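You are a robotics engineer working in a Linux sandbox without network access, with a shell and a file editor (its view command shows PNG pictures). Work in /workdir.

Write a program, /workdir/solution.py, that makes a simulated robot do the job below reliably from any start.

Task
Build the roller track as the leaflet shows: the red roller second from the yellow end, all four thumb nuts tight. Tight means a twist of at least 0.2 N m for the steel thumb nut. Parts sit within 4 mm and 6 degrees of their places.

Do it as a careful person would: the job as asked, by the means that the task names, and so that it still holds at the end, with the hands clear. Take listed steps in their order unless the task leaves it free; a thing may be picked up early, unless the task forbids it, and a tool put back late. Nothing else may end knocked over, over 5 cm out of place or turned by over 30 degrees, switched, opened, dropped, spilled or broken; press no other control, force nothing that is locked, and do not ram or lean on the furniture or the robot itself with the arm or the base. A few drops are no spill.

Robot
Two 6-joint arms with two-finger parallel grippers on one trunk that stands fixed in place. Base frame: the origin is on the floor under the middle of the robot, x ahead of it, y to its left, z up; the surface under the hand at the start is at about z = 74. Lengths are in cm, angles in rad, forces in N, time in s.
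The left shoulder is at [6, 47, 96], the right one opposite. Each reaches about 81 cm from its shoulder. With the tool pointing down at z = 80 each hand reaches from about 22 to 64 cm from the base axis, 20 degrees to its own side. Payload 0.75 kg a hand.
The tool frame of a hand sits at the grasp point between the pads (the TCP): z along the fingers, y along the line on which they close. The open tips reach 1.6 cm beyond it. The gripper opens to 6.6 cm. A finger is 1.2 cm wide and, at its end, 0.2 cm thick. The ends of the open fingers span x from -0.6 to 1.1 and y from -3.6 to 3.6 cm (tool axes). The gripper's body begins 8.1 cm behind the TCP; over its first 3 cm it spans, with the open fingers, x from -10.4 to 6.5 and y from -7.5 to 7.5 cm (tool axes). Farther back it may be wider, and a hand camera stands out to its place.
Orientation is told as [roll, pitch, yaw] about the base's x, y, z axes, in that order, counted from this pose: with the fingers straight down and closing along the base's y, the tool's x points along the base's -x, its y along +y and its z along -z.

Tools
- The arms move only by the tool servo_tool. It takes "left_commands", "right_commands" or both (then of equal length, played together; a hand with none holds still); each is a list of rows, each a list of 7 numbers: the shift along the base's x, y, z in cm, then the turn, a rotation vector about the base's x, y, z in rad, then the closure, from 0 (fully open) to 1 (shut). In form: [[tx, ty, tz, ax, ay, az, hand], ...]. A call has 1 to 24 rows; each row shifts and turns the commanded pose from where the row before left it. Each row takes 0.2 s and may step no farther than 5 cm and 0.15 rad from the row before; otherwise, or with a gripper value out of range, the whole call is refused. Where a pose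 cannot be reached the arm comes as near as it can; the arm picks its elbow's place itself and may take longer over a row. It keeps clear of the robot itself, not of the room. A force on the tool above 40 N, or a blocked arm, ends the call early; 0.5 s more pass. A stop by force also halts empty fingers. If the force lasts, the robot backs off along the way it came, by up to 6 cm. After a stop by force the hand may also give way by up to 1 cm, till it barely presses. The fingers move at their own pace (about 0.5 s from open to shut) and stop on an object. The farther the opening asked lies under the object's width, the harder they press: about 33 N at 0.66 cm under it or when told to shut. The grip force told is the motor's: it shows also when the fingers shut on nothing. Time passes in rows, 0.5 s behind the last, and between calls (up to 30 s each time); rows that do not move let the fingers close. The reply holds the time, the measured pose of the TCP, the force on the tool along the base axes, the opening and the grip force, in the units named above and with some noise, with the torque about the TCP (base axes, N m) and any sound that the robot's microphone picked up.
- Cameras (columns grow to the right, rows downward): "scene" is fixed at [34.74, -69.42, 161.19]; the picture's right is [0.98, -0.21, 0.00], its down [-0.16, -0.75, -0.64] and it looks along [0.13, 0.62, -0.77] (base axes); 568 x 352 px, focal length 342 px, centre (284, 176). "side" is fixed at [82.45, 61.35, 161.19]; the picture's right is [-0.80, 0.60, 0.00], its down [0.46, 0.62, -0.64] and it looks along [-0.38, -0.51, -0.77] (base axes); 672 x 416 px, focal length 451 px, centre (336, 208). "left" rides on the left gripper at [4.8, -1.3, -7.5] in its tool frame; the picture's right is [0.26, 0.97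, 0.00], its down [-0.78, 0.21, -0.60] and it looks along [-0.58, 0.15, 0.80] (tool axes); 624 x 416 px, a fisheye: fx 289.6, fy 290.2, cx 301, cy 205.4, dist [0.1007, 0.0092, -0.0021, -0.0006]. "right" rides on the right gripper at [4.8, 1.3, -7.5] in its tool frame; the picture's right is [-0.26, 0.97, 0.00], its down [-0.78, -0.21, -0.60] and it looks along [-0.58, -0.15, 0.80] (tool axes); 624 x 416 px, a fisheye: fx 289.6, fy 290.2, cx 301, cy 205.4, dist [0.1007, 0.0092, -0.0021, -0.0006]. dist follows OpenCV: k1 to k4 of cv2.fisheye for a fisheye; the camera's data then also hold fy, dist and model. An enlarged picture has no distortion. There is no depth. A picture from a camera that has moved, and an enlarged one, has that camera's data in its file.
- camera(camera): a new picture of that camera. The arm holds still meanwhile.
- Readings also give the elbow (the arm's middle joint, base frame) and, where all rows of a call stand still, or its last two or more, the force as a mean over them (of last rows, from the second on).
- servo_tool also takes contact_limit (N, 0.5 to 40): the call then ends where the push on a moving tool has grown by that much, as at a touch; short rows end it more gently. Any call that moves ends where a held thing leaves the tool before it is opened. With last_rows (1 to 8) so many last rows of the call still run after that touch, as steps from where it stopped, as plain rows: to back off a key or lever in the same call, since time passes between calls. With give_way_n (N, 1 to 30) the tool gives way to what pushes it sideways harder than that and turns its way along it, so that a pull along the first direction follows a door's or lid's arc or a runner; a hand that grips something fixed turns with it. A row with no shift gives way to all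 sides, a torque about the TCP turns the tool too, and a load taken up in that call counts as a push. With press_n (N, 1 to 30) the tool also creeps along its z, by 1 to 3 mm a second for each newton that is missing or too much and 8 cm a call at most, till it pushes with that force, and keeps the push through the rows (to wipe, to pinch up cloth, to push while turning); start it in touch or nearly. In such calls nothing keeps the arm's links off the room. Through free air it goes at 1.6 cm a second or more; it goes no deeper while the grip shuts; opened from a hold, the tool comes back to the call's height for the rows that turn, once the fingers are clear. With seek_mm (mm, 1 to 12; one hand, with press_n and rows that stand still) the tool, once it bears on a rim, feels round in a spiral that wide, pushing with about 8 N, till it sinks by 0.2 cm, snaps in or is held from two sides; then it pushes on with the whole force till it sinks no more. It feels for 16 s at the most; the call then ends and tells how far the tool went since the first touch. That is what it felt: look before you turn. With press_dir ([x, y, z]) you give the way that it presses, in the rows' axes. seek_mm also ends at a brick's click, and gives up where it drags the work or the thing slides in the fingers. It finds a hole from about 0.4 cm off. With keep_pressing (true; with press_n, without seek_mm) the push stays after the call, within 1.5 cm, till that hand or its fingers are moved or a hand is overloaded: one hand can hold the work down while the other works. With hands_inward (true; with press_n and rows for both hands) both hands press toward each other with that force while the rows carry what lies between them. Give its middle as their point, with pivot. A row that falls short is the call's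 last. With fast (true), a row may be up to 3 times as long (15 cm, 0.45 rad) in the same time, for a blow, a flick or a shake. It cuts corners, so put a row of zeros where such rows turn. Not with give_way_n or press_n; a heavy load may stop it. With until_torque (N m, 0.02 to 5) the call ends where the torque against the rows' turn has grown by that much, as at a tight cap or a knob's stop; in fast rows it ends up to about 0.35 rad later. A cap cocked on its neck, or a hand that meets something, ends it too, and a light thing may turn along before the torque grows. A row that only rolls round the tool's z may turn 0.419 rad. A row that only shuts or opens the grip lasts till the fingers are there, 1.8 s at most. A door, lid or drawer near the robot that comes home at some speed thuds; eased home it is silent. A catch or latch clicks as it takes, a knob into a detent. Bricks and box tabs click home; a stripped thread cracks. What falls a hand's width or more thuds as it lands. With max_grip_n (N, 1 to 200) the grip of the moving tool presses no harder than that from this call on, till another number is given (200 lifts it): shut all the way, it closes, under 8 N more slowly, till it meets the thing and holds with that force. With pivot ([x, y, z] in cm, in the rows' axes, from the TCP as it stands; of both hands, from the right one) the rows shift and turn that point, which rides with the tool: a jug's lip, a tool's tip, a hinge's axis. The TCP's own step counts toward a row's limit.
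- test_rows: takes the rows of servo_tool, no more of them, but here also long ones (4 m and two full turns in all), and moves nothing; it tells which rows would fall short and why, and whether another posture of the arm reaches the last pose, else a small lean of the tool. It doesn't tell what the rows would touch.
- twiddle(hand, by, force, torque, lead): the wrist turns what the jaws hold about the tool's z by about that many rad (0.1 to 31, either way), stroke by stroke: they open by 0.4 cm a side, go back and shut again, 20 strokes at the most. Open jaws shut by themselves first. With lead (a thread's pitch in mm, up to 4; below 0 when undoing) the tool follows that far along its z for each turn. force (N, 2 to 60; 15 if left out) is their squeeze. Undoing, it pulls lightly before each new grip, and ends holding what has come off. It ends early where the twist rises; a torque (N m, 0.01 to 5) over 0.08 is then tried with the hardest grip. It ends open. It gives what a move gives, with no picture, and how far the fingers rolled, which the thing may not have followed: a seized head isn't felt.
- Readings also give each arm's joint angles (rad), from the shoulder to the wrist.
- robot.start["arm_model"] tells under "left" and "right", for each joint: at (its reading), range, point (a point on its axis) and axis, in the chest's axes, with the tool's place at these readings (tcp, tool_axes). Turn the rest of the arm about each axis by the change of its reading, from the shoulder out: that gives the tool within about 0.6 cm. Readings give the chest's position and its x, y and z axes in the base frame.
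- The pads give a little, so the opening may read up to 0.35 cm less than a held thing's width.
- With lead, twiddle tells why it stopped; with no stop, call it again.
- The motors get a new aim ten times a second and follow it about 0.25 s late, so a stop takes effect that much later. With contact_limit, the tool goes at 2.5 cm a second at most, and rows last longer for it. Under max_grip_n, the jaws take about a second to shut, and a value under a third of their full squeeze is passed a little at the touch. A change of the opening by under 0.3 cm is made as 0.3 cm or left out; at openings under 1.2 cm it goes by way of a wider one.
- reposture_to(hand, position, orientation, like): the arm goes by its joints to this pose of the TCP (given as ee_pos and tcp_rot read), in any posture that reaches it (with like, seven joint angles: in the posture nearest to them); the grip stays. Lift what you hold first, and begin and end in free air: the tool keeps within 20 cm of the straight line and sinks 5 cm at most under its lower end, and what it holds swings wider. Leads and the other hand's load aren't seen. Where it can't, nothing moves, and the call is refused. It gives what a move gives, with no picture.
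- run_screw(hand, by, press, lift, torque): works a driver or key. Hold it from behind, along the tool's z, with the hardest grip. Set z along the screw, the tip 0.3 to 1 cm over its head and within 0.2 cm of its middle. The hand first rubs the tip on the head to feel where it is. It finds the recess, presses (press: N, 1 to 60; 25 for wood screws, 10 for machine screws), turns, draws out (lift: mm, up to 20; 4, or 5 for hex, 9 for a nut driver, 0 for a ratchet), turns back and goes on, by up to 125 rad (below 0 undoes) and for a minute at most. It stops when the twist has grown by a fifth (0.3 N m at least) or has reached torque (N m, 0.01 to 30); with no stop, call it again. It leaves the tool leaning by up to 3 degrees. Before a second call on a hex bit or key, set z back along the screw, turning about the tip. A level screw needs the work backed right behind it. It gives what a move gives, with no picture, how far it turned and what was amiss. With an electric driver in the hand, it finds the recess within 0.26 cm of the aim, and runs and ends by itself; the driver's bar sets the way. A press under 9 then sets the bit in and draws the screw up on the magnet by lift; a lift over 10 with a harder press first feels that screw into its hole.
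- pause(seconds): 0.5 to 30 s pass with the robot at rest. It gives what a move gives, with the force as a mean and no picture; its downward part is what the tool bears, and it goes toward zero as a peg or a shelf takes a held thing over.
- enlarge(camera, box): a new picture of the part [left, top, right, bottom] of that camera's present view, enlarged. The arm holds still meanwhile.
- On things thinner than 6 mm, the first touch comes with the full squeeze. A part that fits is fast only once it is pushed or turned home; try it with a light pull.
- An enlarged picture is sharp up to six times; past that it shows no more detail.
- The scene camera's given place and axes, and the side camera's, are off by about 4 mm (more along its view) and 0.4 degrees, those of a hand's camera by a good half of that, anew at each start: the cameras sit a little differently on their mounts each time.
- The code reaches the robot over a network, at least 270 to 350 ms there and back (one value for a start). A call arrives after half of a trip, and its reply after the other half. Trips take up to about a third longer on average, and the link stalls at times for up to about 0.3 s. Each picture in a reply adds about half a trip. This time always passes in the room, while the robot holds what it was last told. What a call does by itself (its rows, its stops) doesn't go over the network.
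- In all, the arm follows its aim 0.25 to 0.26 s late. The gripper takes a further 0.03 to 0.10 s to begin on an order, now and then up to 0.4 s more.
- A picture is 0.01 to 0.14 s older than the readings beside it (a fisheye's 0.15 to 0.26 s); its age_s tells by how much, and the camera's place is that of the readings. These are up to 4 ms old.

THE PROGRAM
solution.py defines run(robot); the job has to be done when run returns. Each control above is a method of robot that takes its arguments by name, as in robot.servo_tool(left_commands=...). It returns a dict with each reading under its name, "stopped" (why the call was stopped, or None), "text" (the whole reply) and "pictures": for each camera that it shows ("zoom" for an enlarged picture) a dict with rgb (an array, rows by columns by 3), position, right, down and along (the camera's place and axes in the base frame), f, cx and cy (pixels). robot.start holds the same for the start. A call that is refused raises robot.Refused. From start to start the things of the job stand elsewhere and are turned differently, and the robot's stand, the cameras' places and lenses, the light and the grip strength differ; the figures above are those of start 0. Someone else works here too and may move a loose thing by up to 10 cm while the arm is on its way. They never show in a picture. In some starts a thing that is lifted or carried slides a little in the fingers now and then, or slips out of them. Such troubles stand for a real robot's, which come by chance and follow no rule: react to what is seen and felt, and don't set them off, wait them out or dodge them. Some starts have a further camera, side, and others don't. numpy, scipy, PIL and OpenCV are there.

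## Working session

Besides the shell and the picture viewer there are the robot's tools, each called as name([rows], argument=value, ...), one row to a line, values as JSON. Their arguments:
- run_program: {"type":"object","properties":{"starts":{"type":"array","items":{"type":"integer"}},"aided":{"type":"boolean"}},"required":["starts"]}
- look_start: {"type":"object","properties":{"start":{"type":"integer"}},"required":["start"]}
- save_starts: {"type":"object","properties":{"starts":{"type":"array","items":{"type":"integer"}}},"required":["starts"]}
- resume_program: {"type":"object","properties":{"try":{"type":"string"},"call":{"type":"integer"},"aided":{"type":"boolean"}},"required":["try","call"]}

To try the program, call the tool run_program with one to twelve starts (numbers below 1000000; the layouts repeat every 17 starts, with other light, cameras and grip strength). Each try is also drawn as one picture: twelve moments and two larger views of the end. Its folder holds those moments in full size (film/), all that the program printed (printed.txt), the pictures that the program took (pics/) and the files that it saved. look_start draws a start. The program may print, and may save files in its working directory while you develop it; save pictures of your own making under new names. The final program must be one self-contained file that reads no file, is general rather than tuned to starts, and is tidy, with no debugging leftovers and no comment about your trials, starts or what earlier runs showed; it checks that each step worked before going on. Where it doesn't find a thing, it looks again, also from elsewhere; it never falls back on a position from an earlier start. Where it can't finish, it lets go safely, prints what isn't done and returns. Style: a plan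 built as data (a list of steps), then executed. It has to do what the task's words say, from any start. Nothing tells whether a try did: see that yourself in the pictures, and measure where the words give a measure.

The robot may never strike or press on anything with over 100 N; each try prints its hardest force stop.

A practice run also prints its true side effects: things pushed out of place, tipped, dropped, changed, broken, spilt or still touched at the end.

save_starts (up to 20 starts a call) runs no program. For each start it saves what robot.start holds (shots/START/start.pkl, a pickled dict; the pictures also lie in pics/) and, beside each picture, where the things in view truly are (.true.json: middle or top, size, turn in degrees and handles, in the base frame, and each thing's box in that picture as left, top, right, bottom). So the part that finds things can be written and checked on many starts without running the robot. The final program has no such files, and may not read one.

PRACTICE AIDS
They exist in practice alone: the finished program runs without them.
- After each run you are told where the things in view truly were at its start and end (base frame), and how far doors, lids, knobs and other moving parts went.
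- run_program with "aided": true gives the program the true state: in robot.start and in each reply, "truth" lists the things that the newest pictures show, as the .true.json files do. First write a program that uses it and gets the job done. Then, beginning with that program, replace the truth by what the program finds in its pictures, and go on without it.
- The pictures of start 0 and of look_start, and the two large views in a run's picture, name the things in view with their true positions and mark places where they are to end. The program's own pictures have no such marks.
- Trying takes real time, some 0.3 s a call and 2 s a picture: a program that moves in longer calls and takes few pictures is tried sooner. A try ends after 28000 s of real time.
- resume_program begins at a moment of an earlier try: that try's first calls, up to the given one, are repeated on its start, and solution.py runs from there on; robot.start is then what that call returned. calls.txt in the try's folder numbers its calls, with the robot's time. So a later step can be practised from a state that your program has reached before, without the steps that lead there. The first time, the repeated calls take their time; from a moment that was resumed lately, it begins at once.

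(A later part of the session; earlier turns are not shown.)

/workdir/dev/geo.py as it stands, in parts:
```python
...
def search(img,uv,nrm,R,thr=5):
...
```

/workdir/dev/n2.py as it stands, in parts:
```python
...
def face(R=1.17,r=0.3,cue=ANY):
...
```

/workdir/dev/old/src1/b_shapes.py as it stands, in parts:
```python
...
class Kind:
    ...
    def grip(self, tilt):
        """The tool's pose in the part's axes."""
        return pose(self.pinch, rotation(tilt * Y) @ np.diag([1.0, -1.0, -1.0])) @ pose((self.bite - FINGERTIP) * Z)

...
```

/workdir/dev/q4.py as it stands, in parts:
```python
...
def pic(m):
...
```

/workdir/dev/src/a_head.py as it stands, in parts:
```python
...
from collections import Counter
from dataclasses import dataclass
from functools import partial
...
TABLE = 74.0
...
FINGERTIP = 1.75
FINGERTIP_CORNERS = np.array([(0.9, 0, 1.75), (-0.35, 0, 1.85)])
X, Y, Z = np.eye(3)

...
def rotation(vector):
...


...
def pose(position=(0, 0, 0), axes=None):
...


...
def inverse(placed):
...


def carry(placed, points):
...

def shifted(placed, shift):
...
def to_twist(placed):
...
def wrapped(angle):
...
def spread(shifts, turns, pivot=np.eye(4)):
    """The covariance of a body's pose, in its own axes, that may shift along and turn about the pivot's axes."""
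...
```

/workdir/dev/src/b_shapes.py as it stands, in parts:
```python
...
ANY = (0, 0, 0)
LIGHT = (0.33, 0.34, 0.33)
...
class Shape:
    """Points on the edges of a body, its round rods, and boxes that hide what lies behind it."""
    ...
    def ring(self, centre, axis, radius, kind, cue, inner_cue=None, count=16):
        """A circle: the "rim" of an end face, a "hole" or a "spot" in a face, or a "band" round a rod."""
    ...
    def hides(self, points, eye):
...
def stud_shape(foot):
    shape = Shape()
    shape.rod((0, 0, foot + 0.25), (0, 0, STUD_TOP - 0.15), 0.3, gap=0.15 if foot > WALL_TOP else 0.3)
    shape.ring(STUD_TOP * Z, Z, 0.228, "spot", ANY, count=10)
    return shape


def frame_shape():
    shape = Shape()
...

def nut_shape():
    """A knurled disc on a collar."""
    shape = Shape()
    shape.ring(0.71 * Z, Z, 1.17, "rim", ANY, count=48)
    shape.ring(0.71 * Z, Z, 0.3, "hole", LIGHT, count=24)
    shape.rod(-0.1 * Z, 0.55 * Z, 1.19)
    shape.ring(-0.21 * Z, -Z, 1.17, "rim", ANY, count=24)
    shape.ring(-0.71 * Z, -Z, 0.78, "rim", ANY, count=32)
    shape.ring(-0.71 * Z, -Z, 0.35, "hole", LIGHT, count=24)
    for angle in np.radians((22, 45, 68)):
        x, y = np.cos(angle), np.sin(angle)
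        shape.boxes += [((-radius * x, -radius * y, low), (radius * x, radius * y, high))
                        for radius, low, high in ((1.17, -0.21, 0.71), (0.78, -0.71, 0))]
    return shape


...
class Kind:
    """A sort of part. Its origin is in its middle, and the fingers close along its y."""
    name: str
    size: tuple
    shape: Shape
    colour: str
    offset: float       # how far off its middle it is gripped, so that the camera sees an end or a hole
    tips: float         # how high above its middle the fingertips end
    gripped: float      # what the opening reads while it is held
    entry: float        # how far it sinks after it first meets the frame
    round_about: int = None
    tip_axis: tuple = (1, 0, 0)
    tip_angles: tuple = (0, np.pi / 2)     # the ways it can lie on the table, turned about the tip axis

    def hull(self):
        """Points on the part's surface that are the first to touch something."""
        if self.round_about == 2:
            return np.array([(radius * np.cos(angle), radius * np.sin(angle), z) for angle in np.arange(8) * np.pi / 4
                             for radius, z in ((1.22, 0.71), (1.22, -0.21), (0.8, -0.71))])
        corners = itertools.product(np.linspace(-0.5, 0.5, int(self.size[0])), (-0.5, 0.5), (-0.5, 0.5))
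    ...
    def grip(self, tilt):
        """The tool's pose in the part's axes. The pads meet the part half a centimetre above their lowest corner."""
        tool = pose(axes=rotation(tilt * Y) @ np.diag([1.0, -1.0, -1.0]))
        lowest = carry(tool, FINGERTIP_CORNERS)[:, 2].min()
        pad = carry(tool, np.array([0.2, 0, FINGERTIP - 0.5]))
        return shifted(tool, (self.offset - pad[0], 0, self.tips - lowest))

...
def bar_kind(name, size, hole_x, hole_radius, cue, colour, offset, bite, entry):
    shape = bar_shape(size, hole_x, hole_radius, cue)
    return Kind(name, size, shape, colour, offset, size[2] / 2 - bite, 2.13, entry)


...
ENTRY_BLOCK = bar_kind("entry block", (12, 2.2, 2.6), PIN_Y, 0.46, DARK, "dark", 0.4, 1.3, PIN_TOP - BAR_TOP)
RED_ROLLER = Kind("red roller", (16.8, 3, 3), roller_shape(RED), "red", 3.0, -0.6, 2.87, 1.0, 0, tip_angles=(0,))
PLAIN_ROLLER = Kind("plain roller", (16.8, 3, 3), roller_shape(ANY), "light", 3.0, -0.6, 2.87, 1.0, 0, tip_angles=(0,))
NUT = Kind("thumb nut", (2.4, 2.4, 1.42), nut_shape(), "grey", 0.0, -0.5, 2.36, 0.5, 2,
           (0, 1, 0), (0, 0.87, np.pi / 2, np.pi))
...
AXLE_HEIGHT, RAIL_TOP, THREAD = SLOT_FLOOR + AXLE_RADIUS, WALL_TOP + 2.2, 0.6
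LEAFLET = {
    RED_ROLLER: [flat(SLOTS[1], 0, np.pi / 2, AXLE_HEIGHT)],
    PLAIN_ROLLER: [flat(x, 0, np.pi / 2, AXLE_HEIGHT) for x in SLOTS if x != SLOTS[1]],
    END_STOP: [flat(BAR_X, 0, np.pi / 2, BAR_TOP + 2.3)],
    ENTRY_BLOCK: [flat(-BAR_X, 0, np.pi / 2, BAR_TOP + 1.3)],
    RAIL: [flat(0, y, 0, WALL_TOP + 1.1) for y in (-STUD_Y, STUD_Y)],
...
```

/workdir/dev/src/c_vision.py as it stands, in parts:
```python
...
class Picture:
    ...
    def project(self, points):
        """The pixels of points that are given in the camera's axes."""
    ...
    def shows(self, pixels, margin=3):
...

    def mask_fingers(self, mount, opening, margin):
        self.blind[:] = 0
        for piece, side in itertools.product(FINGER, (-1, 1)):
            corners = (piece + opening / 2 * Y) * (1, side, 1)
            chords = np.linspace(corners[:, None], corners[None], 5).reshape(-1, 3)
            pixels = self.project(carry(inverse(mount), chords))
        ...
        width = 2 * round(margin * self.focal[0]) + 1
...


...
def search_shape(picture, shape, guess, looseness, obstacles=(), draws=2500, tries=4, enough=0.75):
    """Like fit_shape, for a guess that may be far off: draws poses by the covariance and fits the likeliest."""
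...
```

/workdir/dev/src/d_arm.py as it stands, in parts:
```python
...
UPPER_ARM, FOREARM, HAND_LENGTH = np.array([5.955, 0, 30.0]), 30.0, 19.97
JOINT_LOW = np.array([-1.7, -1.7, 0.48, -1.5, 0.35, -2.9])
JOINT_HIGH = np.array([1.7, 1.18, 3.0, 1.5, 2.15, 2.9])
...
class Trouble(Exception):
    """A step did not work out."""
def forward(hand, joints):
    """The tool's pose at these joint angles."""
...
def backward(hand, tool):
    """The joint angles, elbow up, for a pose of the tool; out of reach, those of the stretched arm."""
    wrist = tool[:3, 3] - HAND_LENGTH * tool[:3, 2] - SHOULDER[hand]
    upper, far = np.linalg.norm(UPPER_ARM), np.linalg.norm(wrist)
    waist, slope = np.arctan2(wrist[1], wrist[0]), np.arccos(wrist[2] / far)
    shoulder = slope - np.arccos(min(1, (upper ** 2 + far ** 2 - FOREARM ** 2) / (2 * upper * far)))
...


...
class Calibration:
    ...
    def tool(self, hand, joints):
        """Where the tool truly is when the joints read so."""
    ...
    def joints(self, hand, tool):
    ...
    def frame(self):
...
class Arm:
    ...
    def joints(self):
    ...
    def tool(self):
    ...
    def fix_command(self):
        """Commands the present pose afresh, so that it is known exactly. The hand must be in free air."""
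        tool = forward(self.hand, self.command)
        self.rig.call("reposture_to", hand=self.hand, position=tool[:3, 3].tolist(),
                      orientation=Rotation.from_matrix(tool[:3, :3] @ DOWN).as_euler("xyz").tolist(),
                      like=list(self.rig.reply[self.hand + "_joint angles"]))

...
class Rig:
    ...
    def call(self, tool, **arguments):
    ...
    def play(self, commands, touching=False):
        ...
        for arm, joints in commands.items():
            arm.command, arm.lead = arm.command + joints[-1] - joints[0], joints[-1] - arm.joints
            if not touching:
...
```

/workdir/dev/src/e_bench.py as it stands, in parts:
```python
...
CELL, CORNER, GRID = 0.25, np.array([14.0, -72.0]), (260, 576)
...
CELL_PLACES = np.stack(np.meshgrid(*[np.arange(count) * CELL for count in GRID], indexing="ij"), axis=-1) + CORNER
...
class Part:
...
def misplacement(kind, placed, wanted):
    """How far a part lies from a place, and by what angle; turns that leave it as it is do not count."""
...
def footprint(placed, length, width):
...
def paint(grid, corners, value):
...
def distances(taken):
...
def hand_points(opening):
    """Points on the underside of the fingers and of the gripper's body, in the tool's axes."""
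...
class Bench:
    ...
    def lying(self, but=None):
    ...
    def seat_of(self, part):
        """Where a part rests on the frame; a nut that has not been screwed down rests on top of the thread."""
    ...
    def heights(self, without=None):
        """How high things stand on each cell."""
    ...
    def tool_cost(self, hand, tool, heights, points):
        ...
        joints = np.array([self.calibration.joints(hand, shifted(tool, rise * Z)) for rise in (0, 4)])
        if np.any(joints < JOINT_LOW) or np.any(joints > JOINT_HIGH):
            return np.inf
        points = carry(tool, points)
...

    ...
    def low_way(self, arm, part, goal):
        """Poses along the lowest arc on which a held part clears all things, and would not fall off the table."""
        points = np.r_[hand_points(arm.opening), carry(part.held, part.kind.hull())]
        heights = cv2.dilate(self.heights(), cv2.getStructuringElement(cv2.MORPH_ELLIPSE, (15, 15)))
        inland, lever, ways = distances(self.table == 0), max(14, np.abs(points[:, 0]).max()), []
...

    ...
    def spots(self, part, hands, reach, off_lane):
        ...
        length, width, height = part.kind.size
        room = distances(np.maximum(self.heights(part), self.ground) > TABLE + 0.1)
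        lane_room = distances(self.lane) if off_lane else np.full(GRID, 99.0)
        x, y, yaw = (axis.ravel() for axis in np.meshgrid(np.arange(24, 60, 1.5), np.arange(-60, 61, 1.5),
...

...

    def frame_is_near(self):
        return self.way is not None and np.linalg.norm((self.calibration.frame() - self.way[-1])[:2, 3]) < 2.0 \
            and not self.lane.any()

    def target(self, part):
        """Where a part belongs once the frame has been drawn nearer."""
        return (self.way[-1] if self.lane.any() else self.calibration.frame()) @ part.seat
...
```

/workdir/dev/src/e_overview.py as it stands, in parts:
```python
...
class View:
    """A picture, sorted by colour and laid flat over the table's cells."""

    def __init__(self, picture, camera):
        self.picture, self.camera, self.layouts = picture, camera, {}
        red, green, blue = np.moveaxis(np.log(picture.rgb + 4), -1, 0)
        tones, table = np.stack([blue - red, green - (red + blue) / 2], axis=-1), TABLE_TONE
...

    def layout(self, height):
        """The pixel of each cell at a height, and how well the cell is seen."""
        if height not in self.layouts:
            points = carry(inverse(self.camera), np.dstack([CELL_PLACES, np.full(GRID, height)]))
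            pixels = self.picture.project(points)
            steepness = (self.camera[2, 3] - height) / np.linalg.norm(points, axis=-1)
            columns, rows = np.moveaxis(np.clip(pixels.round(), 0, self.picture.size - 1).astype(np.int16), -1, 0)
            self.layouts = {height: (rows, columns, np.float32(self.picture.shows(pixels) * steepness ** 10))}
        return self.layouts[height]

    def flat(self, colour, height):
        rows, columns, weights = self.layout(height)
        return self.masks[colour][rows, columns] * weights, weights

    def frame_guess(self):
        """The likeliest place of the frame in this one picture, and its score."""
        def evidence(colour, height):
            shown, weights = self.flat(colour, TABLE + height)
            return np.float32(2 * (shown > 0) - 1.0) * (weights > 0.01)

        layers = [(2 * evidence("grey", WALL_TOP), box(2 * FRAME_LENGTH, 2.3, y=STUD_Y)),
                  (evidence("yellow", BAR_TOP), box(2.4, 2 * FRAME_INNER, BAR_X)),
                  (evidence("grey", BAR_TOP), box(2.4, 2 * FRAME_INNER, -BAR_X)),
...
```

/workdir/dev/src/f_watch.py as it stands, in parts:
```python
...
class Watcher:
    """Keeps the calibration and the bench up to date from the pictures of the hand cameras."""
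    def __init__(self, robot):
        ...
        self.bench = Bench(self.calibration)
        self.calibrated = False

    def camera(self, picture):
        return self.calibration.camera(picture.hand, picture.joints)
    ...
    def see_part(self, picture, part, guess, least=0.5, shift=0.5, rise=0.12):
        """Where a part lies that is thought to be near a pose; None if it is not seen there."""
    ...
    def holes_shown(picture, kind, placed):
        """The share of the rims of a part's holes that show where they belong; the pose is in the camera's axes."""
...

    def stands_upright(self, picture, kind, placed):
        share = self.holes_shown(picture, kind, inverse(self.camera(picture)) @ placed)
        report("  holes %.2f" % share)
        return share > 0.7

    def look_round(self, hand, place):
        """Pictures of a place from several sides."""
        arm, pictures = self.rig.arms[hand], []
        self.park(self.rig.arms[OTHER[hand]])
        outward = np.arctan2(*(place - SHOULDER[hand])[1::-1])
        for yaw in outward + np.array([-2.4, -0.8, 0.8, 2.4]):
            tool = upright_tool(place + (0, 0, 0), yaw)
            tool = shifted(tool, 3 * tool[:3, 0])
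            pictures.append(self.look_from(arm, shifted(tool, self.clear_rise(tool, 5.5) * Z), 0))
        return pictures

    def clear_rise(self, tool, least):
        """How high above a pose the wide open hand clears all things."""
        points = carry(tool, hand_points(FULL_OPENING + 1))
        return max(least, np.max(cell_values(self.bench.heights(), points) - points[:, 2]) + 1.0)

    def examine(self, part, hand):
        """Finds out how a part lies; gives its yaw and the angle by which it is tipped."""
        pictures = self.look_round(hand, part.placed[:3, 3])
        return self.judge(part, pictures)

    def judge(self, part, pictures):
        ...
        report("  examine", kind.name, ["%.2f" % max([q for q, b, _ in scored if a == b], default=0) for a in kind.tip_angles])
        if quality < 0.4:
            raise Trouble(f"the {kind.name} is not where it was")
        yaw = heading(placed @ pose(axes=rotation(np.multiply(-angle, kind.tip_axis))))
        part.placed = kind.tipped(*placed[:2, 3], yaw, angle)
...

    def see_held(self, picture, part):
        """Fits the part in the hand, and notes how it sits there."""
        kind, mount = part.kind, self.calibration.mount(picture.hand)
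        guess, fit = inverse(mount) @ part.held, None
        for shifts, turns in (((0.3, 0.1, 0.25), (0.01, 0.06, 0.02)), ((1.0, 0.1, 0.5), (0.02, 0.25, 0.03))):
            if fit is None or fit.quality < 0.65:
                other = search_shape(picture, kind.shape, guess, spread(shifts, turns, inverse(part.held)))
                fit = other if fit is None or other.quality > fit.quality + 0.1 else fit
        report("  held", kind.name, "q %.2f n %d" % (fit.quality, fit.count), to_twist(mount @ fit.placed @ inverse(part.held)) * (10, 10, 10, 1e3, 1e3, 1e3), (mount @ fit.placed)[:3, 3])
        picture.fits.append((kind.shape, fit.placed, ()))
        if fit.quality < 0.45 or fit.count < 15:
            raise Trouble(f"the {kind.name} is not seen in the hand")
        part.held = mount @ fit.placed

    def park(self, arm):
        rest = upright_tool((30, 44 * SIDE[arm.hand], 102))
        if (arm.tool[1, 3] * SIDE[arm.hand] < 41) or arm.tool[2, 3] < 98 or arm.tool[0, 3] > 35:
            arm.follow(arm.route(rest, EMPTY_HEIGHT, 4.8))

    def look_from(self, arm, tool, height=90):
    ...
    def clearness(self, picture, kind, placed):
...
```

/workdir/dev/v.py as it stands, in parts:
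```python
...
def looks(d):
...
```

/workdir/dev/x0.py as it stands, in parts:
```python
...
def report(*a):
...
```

View /tmp/v.png

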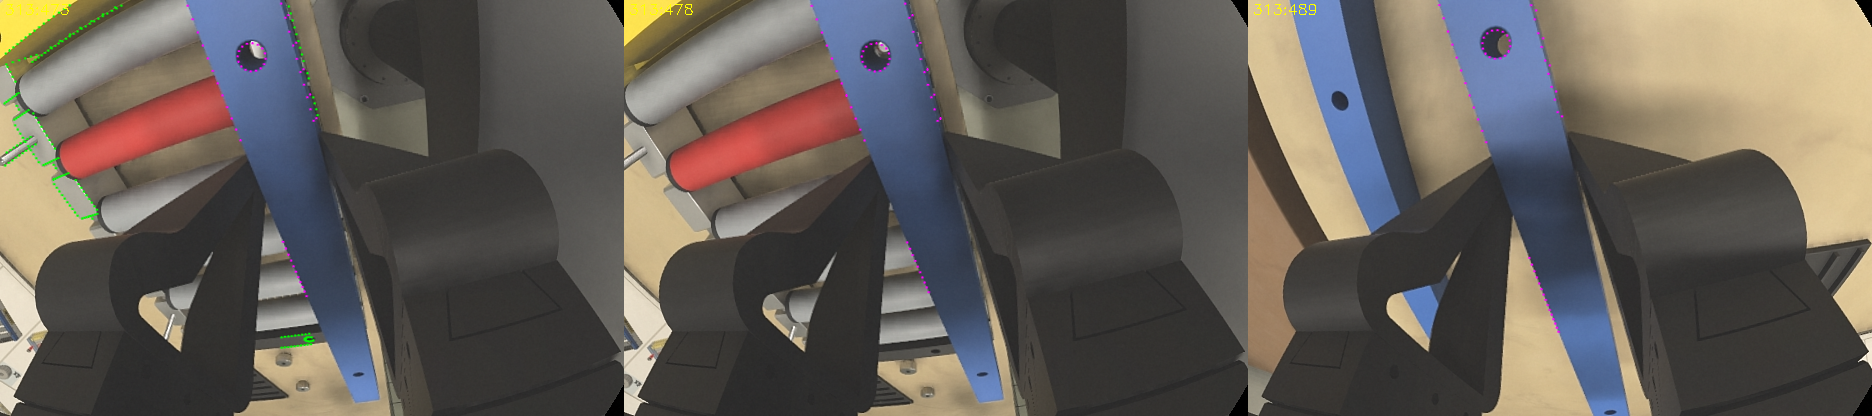

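```bash
cd /workdir/dev; cp -r src old/src4; cat > e4.py <<'E'
import re
def sub(f,a,b,n=1):
    s=open('src/'+f).read(); assert s.count(a)>=1,(f,a); assert n!=1 or s.count(a)==1,(f,a,s.count(a)); open('src/'+f,'w').write(s.replace(a,b))
def fn(f,name,new,indent='    '):
    "replace a def (with decorators) up to the next def at the same indent"
    s=open('src/'+f).read()
    m=re.search(r'(?:^%s@\w+\n)?^%sdef %s\(.*?(?=^\n+(?:%s(?:def |@)|\S)|\Z)'%(indent,indent,name,indent),s,re.S|re.M); assert m,(f,name)
    open('src/'+f,'w').write(s[:m.start()]+new.strip('\n')+('\n' if new.strip() else '')+s[m.end()+(0 if new.strip() else 1):])
E
cat > /tmp/p1.py <<'E'
from e4 import *
sub('a_head.py','X, Y, Z = np.eye(3)','PAD = np.array([0.2, 0, FINGERTIP - 0.5])\nX, Y, Z = np.eye(3)')
sub('b_shapes.py','pad = carry(tool, np.array([0.2, 0, FINGERTIP - 0.5]))\n        return shifted(tool, (self.offset - pad[0], 0, self.tips - lowest))',
 'return shifted(tool, (self.offset - carry(tool, PAD)[0], 0, self.tips - lowest))')
sub('b_shapes.py','''"""The tool's pose in the part's axes. The pads meet the part half a centimetre above their lowest corner."""''','''"""The tool's pose in the part's axes."""''')
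sub('b_shapes.py','''def nut_shape():
    """A knurled disc on a collar."""
    shape = Shape()
    shape.ring(0.71 * Z, Z, 1.17, "rim", ANY, count=48)
    shape.ring(0.71 * Z, Z, 0.3, "hole", LIGHT, count=24)
''','''def nut_face():
    shape = Shape()
    shape.ring(0.71 * Z, Z, 1.17, "rim", ANY, count=56)
    shape.ring(0.71 * Z, Z, 0.3, "hole", LIGHT, count=24)
    return shape


def nut_shape():
    """A knurled disc on a collar."""
    shape = nut_face()
''')
sub('b_shapes.py','''    entry: float        # how far it sinks after it first meets the frame
''','''    entry: float        # how far it sinks after it first meets the frame
    span: float         # how far off its middle it meets the frame
''')
sub('b_shapes.py','2.13, entry)','2.13, entry, hole_x)')
sub('b_shapes.py','2.87, 1.0, 0, tip_angles=(0,))','2.87, 1.0, 8.0, 0, tip_angles=(0,))',2)
sub('b_shapes.py','2.36, 0.5, 2,','2.36, 0.6, 0.0, 2,')
sub('b_shapes.py','''        return shape


class''' ,'',0) if 0 else None
# vision
sub('c_vision.py','''    def mask_fingers(self''','''    def unmasked(self):
        result = copy(self)
        result.blind = np.zeros_like(self.blind)
        return result

    def mask_fingers(self''')
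sub('a_head.py','from dataclasses','from copy import copy\nfrom dataclasses')
# arm
sub('d_arm.py','''        tool = forward(self.hand, self.command)
        self.rig.call("reposture_to", hand=self.hand, position=tool[:3, 3].tolist(),''','''        tool = forward(self.hand, self.command)
        self.command = backward(self.hand, tool)
        self.rig.call("reposture_to", hand=self.hand, position=tool[:3, 3].tolist(),''')
sub('d_arm.py','like=list(self.rig.reply[self.hand + "_joint angles"]))','like=np.insert(self.command, 2, 0).tolist())')
sub('d_arm.py','arm.command + joints[-1] - joints[0], joints[-1] - arm.joints','arm.command + joints[-1] - joints[0], wrapped(joints[-1] - arm.joints)')
# bench
sub('e_bench.py','''        if np.any(joints < JOINT_LOW) or np.any(joints > JOINT_HIGH):
''','''        wrist = tool[:3, 3] - HAND_LENGTH * tool[:3, 2]
        if np.any(joints < JOINT_LOW) or np.any(joints > JOINT_HIGH) or (wrist[0] < 20 and abs(wrist[1]) < 27):
''')
sub('e_bench.py','''        points = np.r_[hand_points(arm.opening), carry(part.held, part.kind.hull())]
''','''        hull = carry(part.held, part.kind.hull())
        sway = np.abs(hull[:, :1]) * (0, 0.06, 0.085)
        points = np.r_[hand_points(arm.opening), hull + sway, hull + sway * (1, -1, 1)]
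''')
sub('e_bench.py','''        room = distances(np.maximum(self.heights(part), self.ground) > TABLE + 0.1)
''','''        taken = np.uint8(np.maximum(self.heights(part), self.ground) > TABLE + 0.1)
        for other in self.lying(part):
            if other.kind.round_about == 0 and not other.mounted:
                paint(taken, footprint(other.placed, other.kind.size[0] + 1, other.kind.size[1] + 2.5), 1)
        room = distances(taken)
''')
fn('e_bench.py','frame_is_near','''
    def frame_is_near(self):
        if self.way is None or self.lane.any():
            return False
        return any(part.mounted for part in self.parts) or np.linalg.norm((self.calibration.frame() - self.way[-1])[:2, 3]) < 2
''')
# overview
sub('e_overview.py','''    """A picture, sorted by colour and laid flat over the table's cells."""

    def __init__(self, picture, camera):
        self.picture, self.camera, self.layouts = picture, camera, {}
''','''    """A picture, sorted by colour and laid flat over the table's cells, but for those that a screen hides."""

    def __init__(self, picture, camera, screen=None, screen_place=np.eye(4)):
        self.picture, self.camera, self.layouts = picture, camera, {}
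        self.screen, self.screen_view = screen or Shape(), inverse(screen_place)
''')
fn('e_overview.py','layout','''
    def layout(self, height):
        """The pixel of each cell at a height, and how well the cell is seen."""
        if height not in self.layouts:
            cells = np.dstack([CELL_PLACES, np.full(GRID, height)])
            points = carry(inverse(self.camera), cells)
            pixels = self.picture.project(points)
            hidden = self.screen.hides(carry(self.screen_view, cells.reshape(-1, 3)), (self.screen_view @ self.camera)[:3, 3])
            steepness = (self.camera[2, 3] - height) / np.linalg.norm(points, axis=-1)
            weights = (self.picture.shows(pixels) & ~hidden.reshape(GRID)) * steepness ** 10
            columns, rows = np.moveaxis(np.clip(pixels.round(), 0, self.picture.size - 1).astype(np.int16), -1, 0)
            self.layouts = {height: (rows, columns, np.float32(weights))}
        return self.layouts[height]

    def colour_share(self, kind, placed):
        """The share of the top of a part, if it lay so, that would show its own colour."""
        length, width, height = kind.size
        points = np.array(list(itertools.product(np.linspace(-0.3, 0.3, 12) * length, (-0.2 * width, 0.2 * width), [height / 2])))
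        pixels = self.picture.project(carry(inverse(self.camera) @ placed, points))
        columns, rows = pixels[self.picture.shows(pixels)].round().astype(int).T
        return self.masks[kind.colour.replace("dark", "grey").replace("light", "grey")][rows, columns].sum() / max(len(rows), 1)
''')
# watcher
sub('f_watch.py','''        self.calibrated = False
''','''        self.calibrated = False
        self.unsure = None      # the part that may or may not be in its seat
''')
fn('f_watch.py','stands_upright','''
    def stands_upright(self, picture, kind, placed):
        """Tells whether a part that is seen at a pose shows its holes there, and a nut its smooth face."""
        placed = inverse(self.camera(picture)) @ placed
        holes = self.holes_shown(picture, kind, placed)
        report("  holes %.2f" % holes)
        if kind is not NUT:
            return holes > 0.7
        upright, flipped = (search_shape(picture, kind.shape, placed @ pose(axes=rotation(angle * Y)),
                                         spread((0.3, 0.3, 0.1), 0.005), enough=0.9).quality for angle in (0, np.pi))
        return holes > 0.93 and upright > flipped + 0.3

    def is_seated(self, pictures, part, least=0.38):
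        """Tells whether one of the clearest pictures shows a part in its seat."""
        kind, seat = part.kind, self.bench.seat_of(part)
        run = THREAD * (kind is NUT and not part.tight)
        for picture in sorted(pictures, key=lambda picture: -self.clearness(picture, kind, seat))[:3]:
            seen = self.see_part(picture, part, shifted(seat, -run / 3 * Z), least, 0.3, 0.2 + run / 6)
            if seen is not None:
                shift, turn = misplacement(kind, seen, shifted(seat, np.clip(seen[2, 3] - seat[2, 3], -run, 0) * Z))
                report("   seated", kind.name, "%.2f %.3f" % (shift, turn))
                if shift < 0.4 and turn < 0.1:
                    return True
        return False
''')
sub('f_watch.py','''        if quality < 0.4:
            raise Trouble(f"the {kind.name} is not where it was")
        yaw''','''        if quality < (0.4 if kind is NUT else 0.58):
            raise Trouble(f"the {kind.name} is not where it was")
        yaw''')
fn('f_watch.py','see_held','''
    def see_held(self, picture, part):
        """Fits the part in the hand, where it may have slid or swung between the pads, and notes how it sits there."""
        kind, mount, best = part.kind, self.calibration.mount(picture.hand), None
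        shape, picture = (nut_face(), picture.unmasked()) if kind is NUT else (kind.shape, picture)
        tries = [(0.0, (0.3, 0.1, 0.25), 0.06), (0.0, (1.0, 0.1, 0.5), 0.25)]
        tries += [(swing, (0.2, 0.1, 0.2), 0.15) for swing in (0.3, -0.3, 0.6, -0.6) if kind is NUT]
        for swing, shifts, turn in tries:
            if best is None or best.quality < 0.65:
                held = pose(PAD, rotation(swing * Y)) @ shifted(part.held, -PAD)
                looseness = spread(shifts, (0.01, turn, 0.02), inverse(held) @ pose(PAD))
                fit = search_shape(picture, shape, inverse(mount) @ held, looseness)
                best = fit if best is None or fit.quality > best.quality + 0.12 else best
        report("  held", kind.name, "q %.2f n %d" % (best.quality, best.count), to_twist(pose(-PAD) @ mount @ best.placed @ inverse(part.held) @ pose(PAD)) * (10, 10, 10, 1e3, 1e3, 1e3), (mount @ best.placed)[:3, 3], "holes %.2f" % self.holes_shown(picture, kind, best.placed))
        picture.fits.append((shape, best.placed, ()))
        if best.quality < 0.45 or best.count < 15:
            raise Trouble(f"the {kind.name} is not seen in the hand")
        part.held = mount @ best.placed
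''')
E
python /tmp/p1.py; sed -n '/def stands_upright/,/def look_round/p' src/f_watch.py | tail -8; cat > n6.py <<'E'
# see_held on all logged held looks: new method, holes share
from q4 import *
import ld,glob,os
LOG=[]; ld.report=lambda *a:LOG.append(' '.join(map(str,a)))
KN={k.name:k for k in LEAFLET}
class C:
    def mount(s,h): return s.m
def one(d):
    out=[]; prev=None
    for m in looks(d):
        h=[(n,h) for n,p,h,mo in m['parts'] if h is not None]
        if not h: prev=None; continue
        first=prev is None
        if first: prev=Part(KN[h[0][0]],None,held=h[0][1])
        w=Watcher.__new__(Watcher); w.calibration=C(); w.calibration.m=m['mount']; p=pic(m); ok=''
        try: w.see_held(p,prev)
        except Trouble: ok='TROUBLE'
        W=m['camera']@inverse(m['mount'])@prev.held
        t=min(m['truth'],key=lambda t:np.linalg.norm(np.array(t['centre'])-W[:3,3]))
        out.append(f"{d[-3:]} {m['call']} {'F' if first else '-'} {LOG[-1]} err {np.linalg.norm(np.array(t['centre'])-W[:3,3]):.2f} tilt {np.degrees(np.arccos(W[2,2])):.0f} {t['tilt']} {ok}")
    return out
if __name__=='__main__':
    from multiprocessing import Pool
    np.set_printoptions(precision=1)
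    with Pool(2) as p:
        for o in p.imap(one,sys.argv[1:]): print('\n'.join(o))
E
time python n6.py $(cd ../runs; ls -d 021*) > /tmp/n6.txt; wc -l /tmp/n6.txt; grep TROUBLE /tmp/n6.txt | cut -c1-150
```

```text
    def stands_upright(self, picture, kind, placed):
        share = self.holes_shown(picture, kind, inverse(self.camera(picture)) @ placed)
        report("  holes %.2f" % share)
        return share > 0.7

    def look_round(self, hand, place):
922 /tmp/n6.txt
307 188 -   held thumb nut q 0.16 n 51 [-2.6  0.6 -1.4 -0.5 -1.1  0.9] [0.1 0.1 0.8] err 0.63 tilt 4 0 TROUBLE
307 241 -   held thumb nut q 0.10 n 51 [ -5.7   0.4  -2.9  -0.3 -12.    0.6] [-0.2  0.1  1.1] err 0.35 tilt 0 0 TROUBLE
307 292 -   held thumb nut q 0.39 n 51 [ 0.3 -0.1 -0.4 -0.2  4.1 -0. ] [0.1 0.  1. ] err 0.32 tilt 0 1 TROUBLE
307 385 -   held thumb nut q 0.37 n 52 [ 0.1  0.1 -0.  -0.   6.8  0.1] [0.2 0.  1.1] err 0.26 tilt 0 0 TROUBLE
307 861 -   held thumb nut q 0.37 n 49 [10.  -0.   4.2  0.1 29.8  0.5] [ 0.7 -0.1  1. ] err 0.24 tilt 3 44 TROUBLE
309 624 -   held thumb nut q 0.25 n 56 [ 1.9  0.3  2.  -0.3 32.9  1. ] [0.8 0.1 0.5] err 0.37 tilt 1 39 TROUBLE
309 627 -   held thumb nut q 0.20 n 56 [-3.5  0.4 -0.6 -0.5  3.2  1.6] [0.3 0.2 0.3] err 0.47 tilt 0 43 TROUBLE
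311 694 -   held thumb nut q 0.38 n 58 [-3.3 -0.1 -1.8  0.1  1.2 -0.3] [-0.1  0.   0.2] err 0.37 tilt 1 29 TROUBLE
311 696 -   held thumb nut q 0.22 n 59 [  1.4   0.1   0.2  -0.1 -10.    0.3] [0.4 0.1 0.4] err 0.31 tilt 2 29 TROUBLE
312 189 -   held thumb nut q 0.43 n 53 [ 0.1 -0.2 -0.1 -0.6 -3.5  0. ] [-0.   0.   1.1] err 1.10 tilt 0 1 TROUBLE
313 597 -   held thumb nut q 0.35 n 54 [-4.3  0.5 -1.3 -0.5 17.2  0.3] [-0.2 -0.   0.9] err 0.59 tilt 2 40 TROUBLE
313 599 -   held thumb nut q 0.31 n 55 [-5.1 -0.2 -2.1  0.  -5.2 -0.2] [-0.3 -0.1  0.8] err 0.64 tilt 0 39 TROUBLE
313 974 -   held thumb nut q 0.35 n 46 [ -4.1  -0.4  -2.9  -0.1 -17.2   0.6] [-0.1  0.   0.2] err 0.68 tilt 3 37 TROUBLE
313 976 -   held thumb nut q 0.40 n 45 [-4.9 -0.2 -2.4 -0.1 -6.1  0.4] [-0.2  0.   0.2] err 0.95 tilt 3 36 TROUBLE
316 537 -   held thumb nut q 0.23 n 61 [-2.6  0.  -2.2  0.4 16.3 -0.5] [ 0.3 -0.   0.3] err 0.42 tilt 0 31 TROUBLE
316 539 -   held thumb nut q 0.23 n 61 [-0.4 -0.2 -0.  -0.2 -9.4 -0.1] [ 0.5 -0.1  0.5] err 0.32 tilt 0 32 TROUBLE
316 877 -   held thumb nut q 0.22 n 60 [ 1.3 -0.2  1.   0.3 30.8 -0.9] [0.6 0.  0.5] err 0.94 tilt 2 25 TROUBLE
316 880 -   held thumb nut q 0.45 n 56 [ -2.7   0.1  -0.3   2.1 278.1  -3.1] [0.2 0.1 0.2] err 1.16 tilt 1 24 TROUBLE
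317 847 -   held thumb nut q 0.30 n 53 [-3.2  0.4 -0.5 -0.1  9.9  0.3] [0.  0.1 0.4] err 0.23 tilt 31 65 TROUBLE
317 849 -   held thumb nut q 0.26 n 62 [  10.5   -0.9   -0.2   -0.  -102.5   -0.6] [ 1.3 -0.   0.5] err 0.36 tilt 5 39 TROUBLETraceback (most recent call last):
  File "/tmp/p1.py", line 1, in <module>
    from e4 import *
ModuleNotFoundError: No module named 'e4'

real	0m31.150s
user	0m54.132s
sys	0m6.778s
```

```bash
cd /workdir/dev; PYTHONPATH=. python /tmp/p1.py && time python n6.py $(cd ../runs; ls -d 021*) > /tmp/n6.txt; grep TROUBLE /tmp/n6.txt | cut -c1-150; echo; echo "large errors:"; grep -v TROUBLE /tmp/n6.txt | awk '{for(i=1;i<=NF;i++) if($i=="err" && $(i+1)>0.62) print}' | cut -c1-150 | head -20; echo first looks, holes; grep " F " /tmp/n6.txt | grep -v roller | sed 's/.*held \([a-z ]*\) q \([0-9.]*\).*holes \([0-9.]*\).*/\1 \3/' | sort | uniq -c | tr '\n' ';'
```

```text
large errors:
312 45 F   held rail q 0.92 n 118 [-0.1  0.2  0.2  0.5 -0.6  1.7] [-6.   0.   1.3] holes 0.75 err 0.75 tilt 0 0 
312 48 -   held rail q 0.92 n 118 [-0.  -0.  -0.1 -0.2 -1.6 -0.6] [-6.   0.   1.3] holes 0.78 err 1.14 tilt 0 0 
312 66 F   held rail q 0.90 n 104 [ 0.5 -0.1 -0.2 -0.2 -0.2  5.7] [-6.  -0.   1.3] holes 0.64 err 0.77 tilt 0 0 
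312 87 F   held end stop q 0.90 n 68 [ 0.6  0.1 -0.2  0.1 -1.5 -0.5] [-0.2  0.   1.9] holes 1.00 err 0.89 tilt 0 0 
312 89 -   held end stop q 0.90 n 68 [-0.1  0.  -0.1 -0.1  6.3 -0.1] [-0.2  0.   1.9] holes 0.94 err 0.69 tilt 1 1 
312 109 F   held end stop q 0.87 n 63 [ 0.4  0.  -0.4  0.4 -6.5  0.5] [-0.2  0.   1.8] holes 0.83 err 0.82 tilt 0 1 
312 131 -   held thumb nut q 0.94 n 80 [ 0.1  0.1 -0.   0.9  6.   0. ] [ 0.3 -0.   1.4] holes 1.00 err 0.74 tilt 1 1 
312 147 F   held thumb nut q 0.99 n 80 [-0.5  0.3  0.   1.3 12.7  0. ] [0.2 0.  1.1] holes 1.00 err 0.72 tilt 1 0 
312 149 -   held thumb nut q 0.93 n 80 [-0.1 -0.  -0.   0.3 -4.8 -0. ] [0.1 0.  1.1] holes 1.00 err 1.01 tilt 1 0 
312 168 -   held thumb nut q 0.88 n 80 [ 0.1  0.1 -0.4  1.5 -4.8 -0.1] [ 0.2 -0.   1.3] holes 1.00 err 0.78 tilt 1 1 
312 186 F   held thumb nut q 0.97 n 80 [-0.6  0.3 -0.9 -0.   2.6 -0.2] [-0.   0.   1.1] holes 1.00 err 0.73 tilt 0 0 
312 189 -   held thumb nut q 0.68 n 80 [-0.1 -0.   0.  -1.1 -7.5  0. ] [-0.1  0.   1.1] holes 0.12 err 1.07 tilt 1 1 
312 192 -   held thumb nut q 0.96 n 80 [ 0.   0.1  0.1 -0.1  4.9 -0.1] [-0.   0.   1.1] holes 1.00 err 0.78 tilt 1 1 
312 237 F   held thumb nut q 0.93 n 80 [ 0.5  0.4 -1.2  0.5  1.  -0.1] [0.2 0.  1.2] holes 1.00 err 0.70 tilt 0 1 
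312 240 -   held thumb nut q 0.81 n 80 [-0.  -0.   0.   0.8  1.5  0. ] [0.2 0.  1.2] holes 1.00 err 0.93 tilt 0 1 
312 311 F   held red roller q 0.91 n 77 [ -0.5  -0.   -1.1  -0.4   8.5 -12.4] [-2.6  0.   1.5] holes 1.00 err 0.93 tilt 0 2 
312 314 -   held red roller q 0.94 n 77 [-0.1  0.   0.2  0.  -0.8  0.3] [-2.6  0.   1.5] holes 1.00 err 0.81 tilt 9 11 
312 316 -   held red roller q 0.95 n 78 [-0.   0.1  0.1  0.  -0.1  0.1] [-2.6  0.   1.5] holes 1.00 err 0.72 tilt 9 11 
312 321 -   held red roller q 0.95 n 77 [ 0.   0.  -0.   0.  -1.6  0.8] [-2.6  0.   1.5] holes 1.00 err 0.67 tilt 10 12 
312 337 F   held plain roller q 0.88 n 76 [-0.2  0.1 -0.4  0.   2.3 -0.8] [-2.9  0.   1. ] holes 1.00 err 0.66 tilt 0 1 
first looks, holes
      1 end stop 0.56;      1 end stop 0.62;      1 end stop 0.69;      2 end stop 0.75;      2 end stop 0.76;      1 end stop 0.79;      2 end stop 0.81;      2 end stop 0.82;      1 end stop 0.83;      2 end stop 0.85;      1 end stop 0.86;      2 end stop 0.88;      1 end stop 0.91;      1 end stop 0.94;      3 end stop 0.96;      2 end stop 0.97;      7 end stop 1.00;      1 entry block 0.50;      1 entry block 0.60;      1 entry block 0.62;      1 entry block 0.64;      1 entry block 0.65;      1 entry block 0.69;      4 entry block 0.75;      1 entry block 0.76;      1 entry block 0.78;      2 rail 0.00;      4 rail 0.44;     15 rail 0.50;     13 rail 0.56;      1 rail 0.60;      5 rail 0.62;      1 rail 0.64;      1 rail 0.69;      1 rail 0.74;      4 rail 0.75;      3 rail 0.78;      1 rail 0.81;      1 thumb nut 0.21;      1 thumb nut 0.92;    106 thumb nut 1.00;
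real	0m30.952s
user	0m54.829s
sys	0m5.737s
```

```bash
cd /workdir/dev; grep "thumb nut" /tmp/n6.txt | awk '{d=$(NF-1)-$NF; if(d>4||d<-4||$8<0.68) print}' | sed 's/held thumb nut//; s/\[[^]]*\]//' | cut -c1-110; echo; grep -v "thumb nut" /tmp/n6.txt | sed 's/.*held \([a-z ]*\) q \([0-9.]*\).*/\2 \1/' | sort -n | head -8 | tr '\n' ';'; grep "rail.*holes 0.00" /tmp/n6.txt | cut -c1-140
```

```text
307 188 -    q 0.64 n 80  [0.2 0.  1.4] holes 0.00 err 0.22 tilt 1 0 
307 241 -    q 0.59 n 80  [0.3 0.  1.5] holes 0.00 err 0.27 tilt 0 0 
307 292 -    q 0.59 n 80  [0.1 0.  1.1] holes 0.08 err 0.33 tilt 0 1 
307 385 -    q 0.59 n 80  [0.2 0.  1.2] holes 0.04 err 0.27 tilt 0 0 
307 434 -    q 0.62 n 80  [0.1 0.  1.2] holes 0.29 err 0.28 tilt 1 1 
308 233 F    q 0.66 n 80  [0.4 0.  1.2] holes 1.00 err 0.22 tilt 1 0 
309 624 -    q 0.46 n 80  [0.  0.  0.9] holes 0.58 err 0.54 tilt 39 39 
311 677 -    q 0.66 n 80  [0.2 0.  1. ] holes 1.00 err 0.23 tilt 21 25 
311 691 -    q 0.65 n 26  [ 0. -0.  1.] holes 0.00 err 0.34 tilt 56 56 
313 974 -    q 0.88 n 25  [-0.2 -0.1  0.9] holes 0.12 err 0.18 tilt 31 37 
315 713 -    q 0.65 n 80  [ 0.4 -0.   1.4] holes 0.79 err 0.85 tilt 4 4 
315 755 -    q 0.64 n 80  [ 0.5 -0.1  1.2] holes 0.79 err 0.83 tilt 3 6 
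315 797 -    q 0.65 n 80  [ 0.3 -0.1  1.1] holes 1.00 err 0.81 tilt 4 6 
316 983 -    q 0.65 n 80  [ 0.2 -0.   1.3] holes 0.21 err 0.74 tilt 0 1 
318 574 F    q 0.59 n 80  [0.1 0.  1.4] holes 0.21 err 0.40 tilt 1 180 
318 576 -    q 0.61 n 80  [0.1 0.  1.4] holes 0.17 err 0.35 tilt 1 180 
318 578 -    q 0.72 n 80  [0.1 0.  1.4] holes 0.21 err 0.40 tilt 13 167 
318 582 -    q 0.66 n 80  [0.1 0.  1.4] holes 0.21 err 0.34 tilt 13 167 

0.55 entry block;0.58 entry block;0.60 entry block;0.61 entry block;0.61 entry block;0.63 entry block;0.63 entry block;0.64 entry block;315 64 F   held rail q 0.87 n 30 [ -0.    0.1   0.3  -0.  -13.2   3.7] [-6.  -0.   1.3] holes 0.00 err 6.64 tilt 55 0 
317 103 F   held rail q 0.92 n 39 [-0.  -0.  -0.1 -1.4  3.   0.5] [-6.  -0.   1.4] holes 0.00 err 5.12 tilt 90 5 
```

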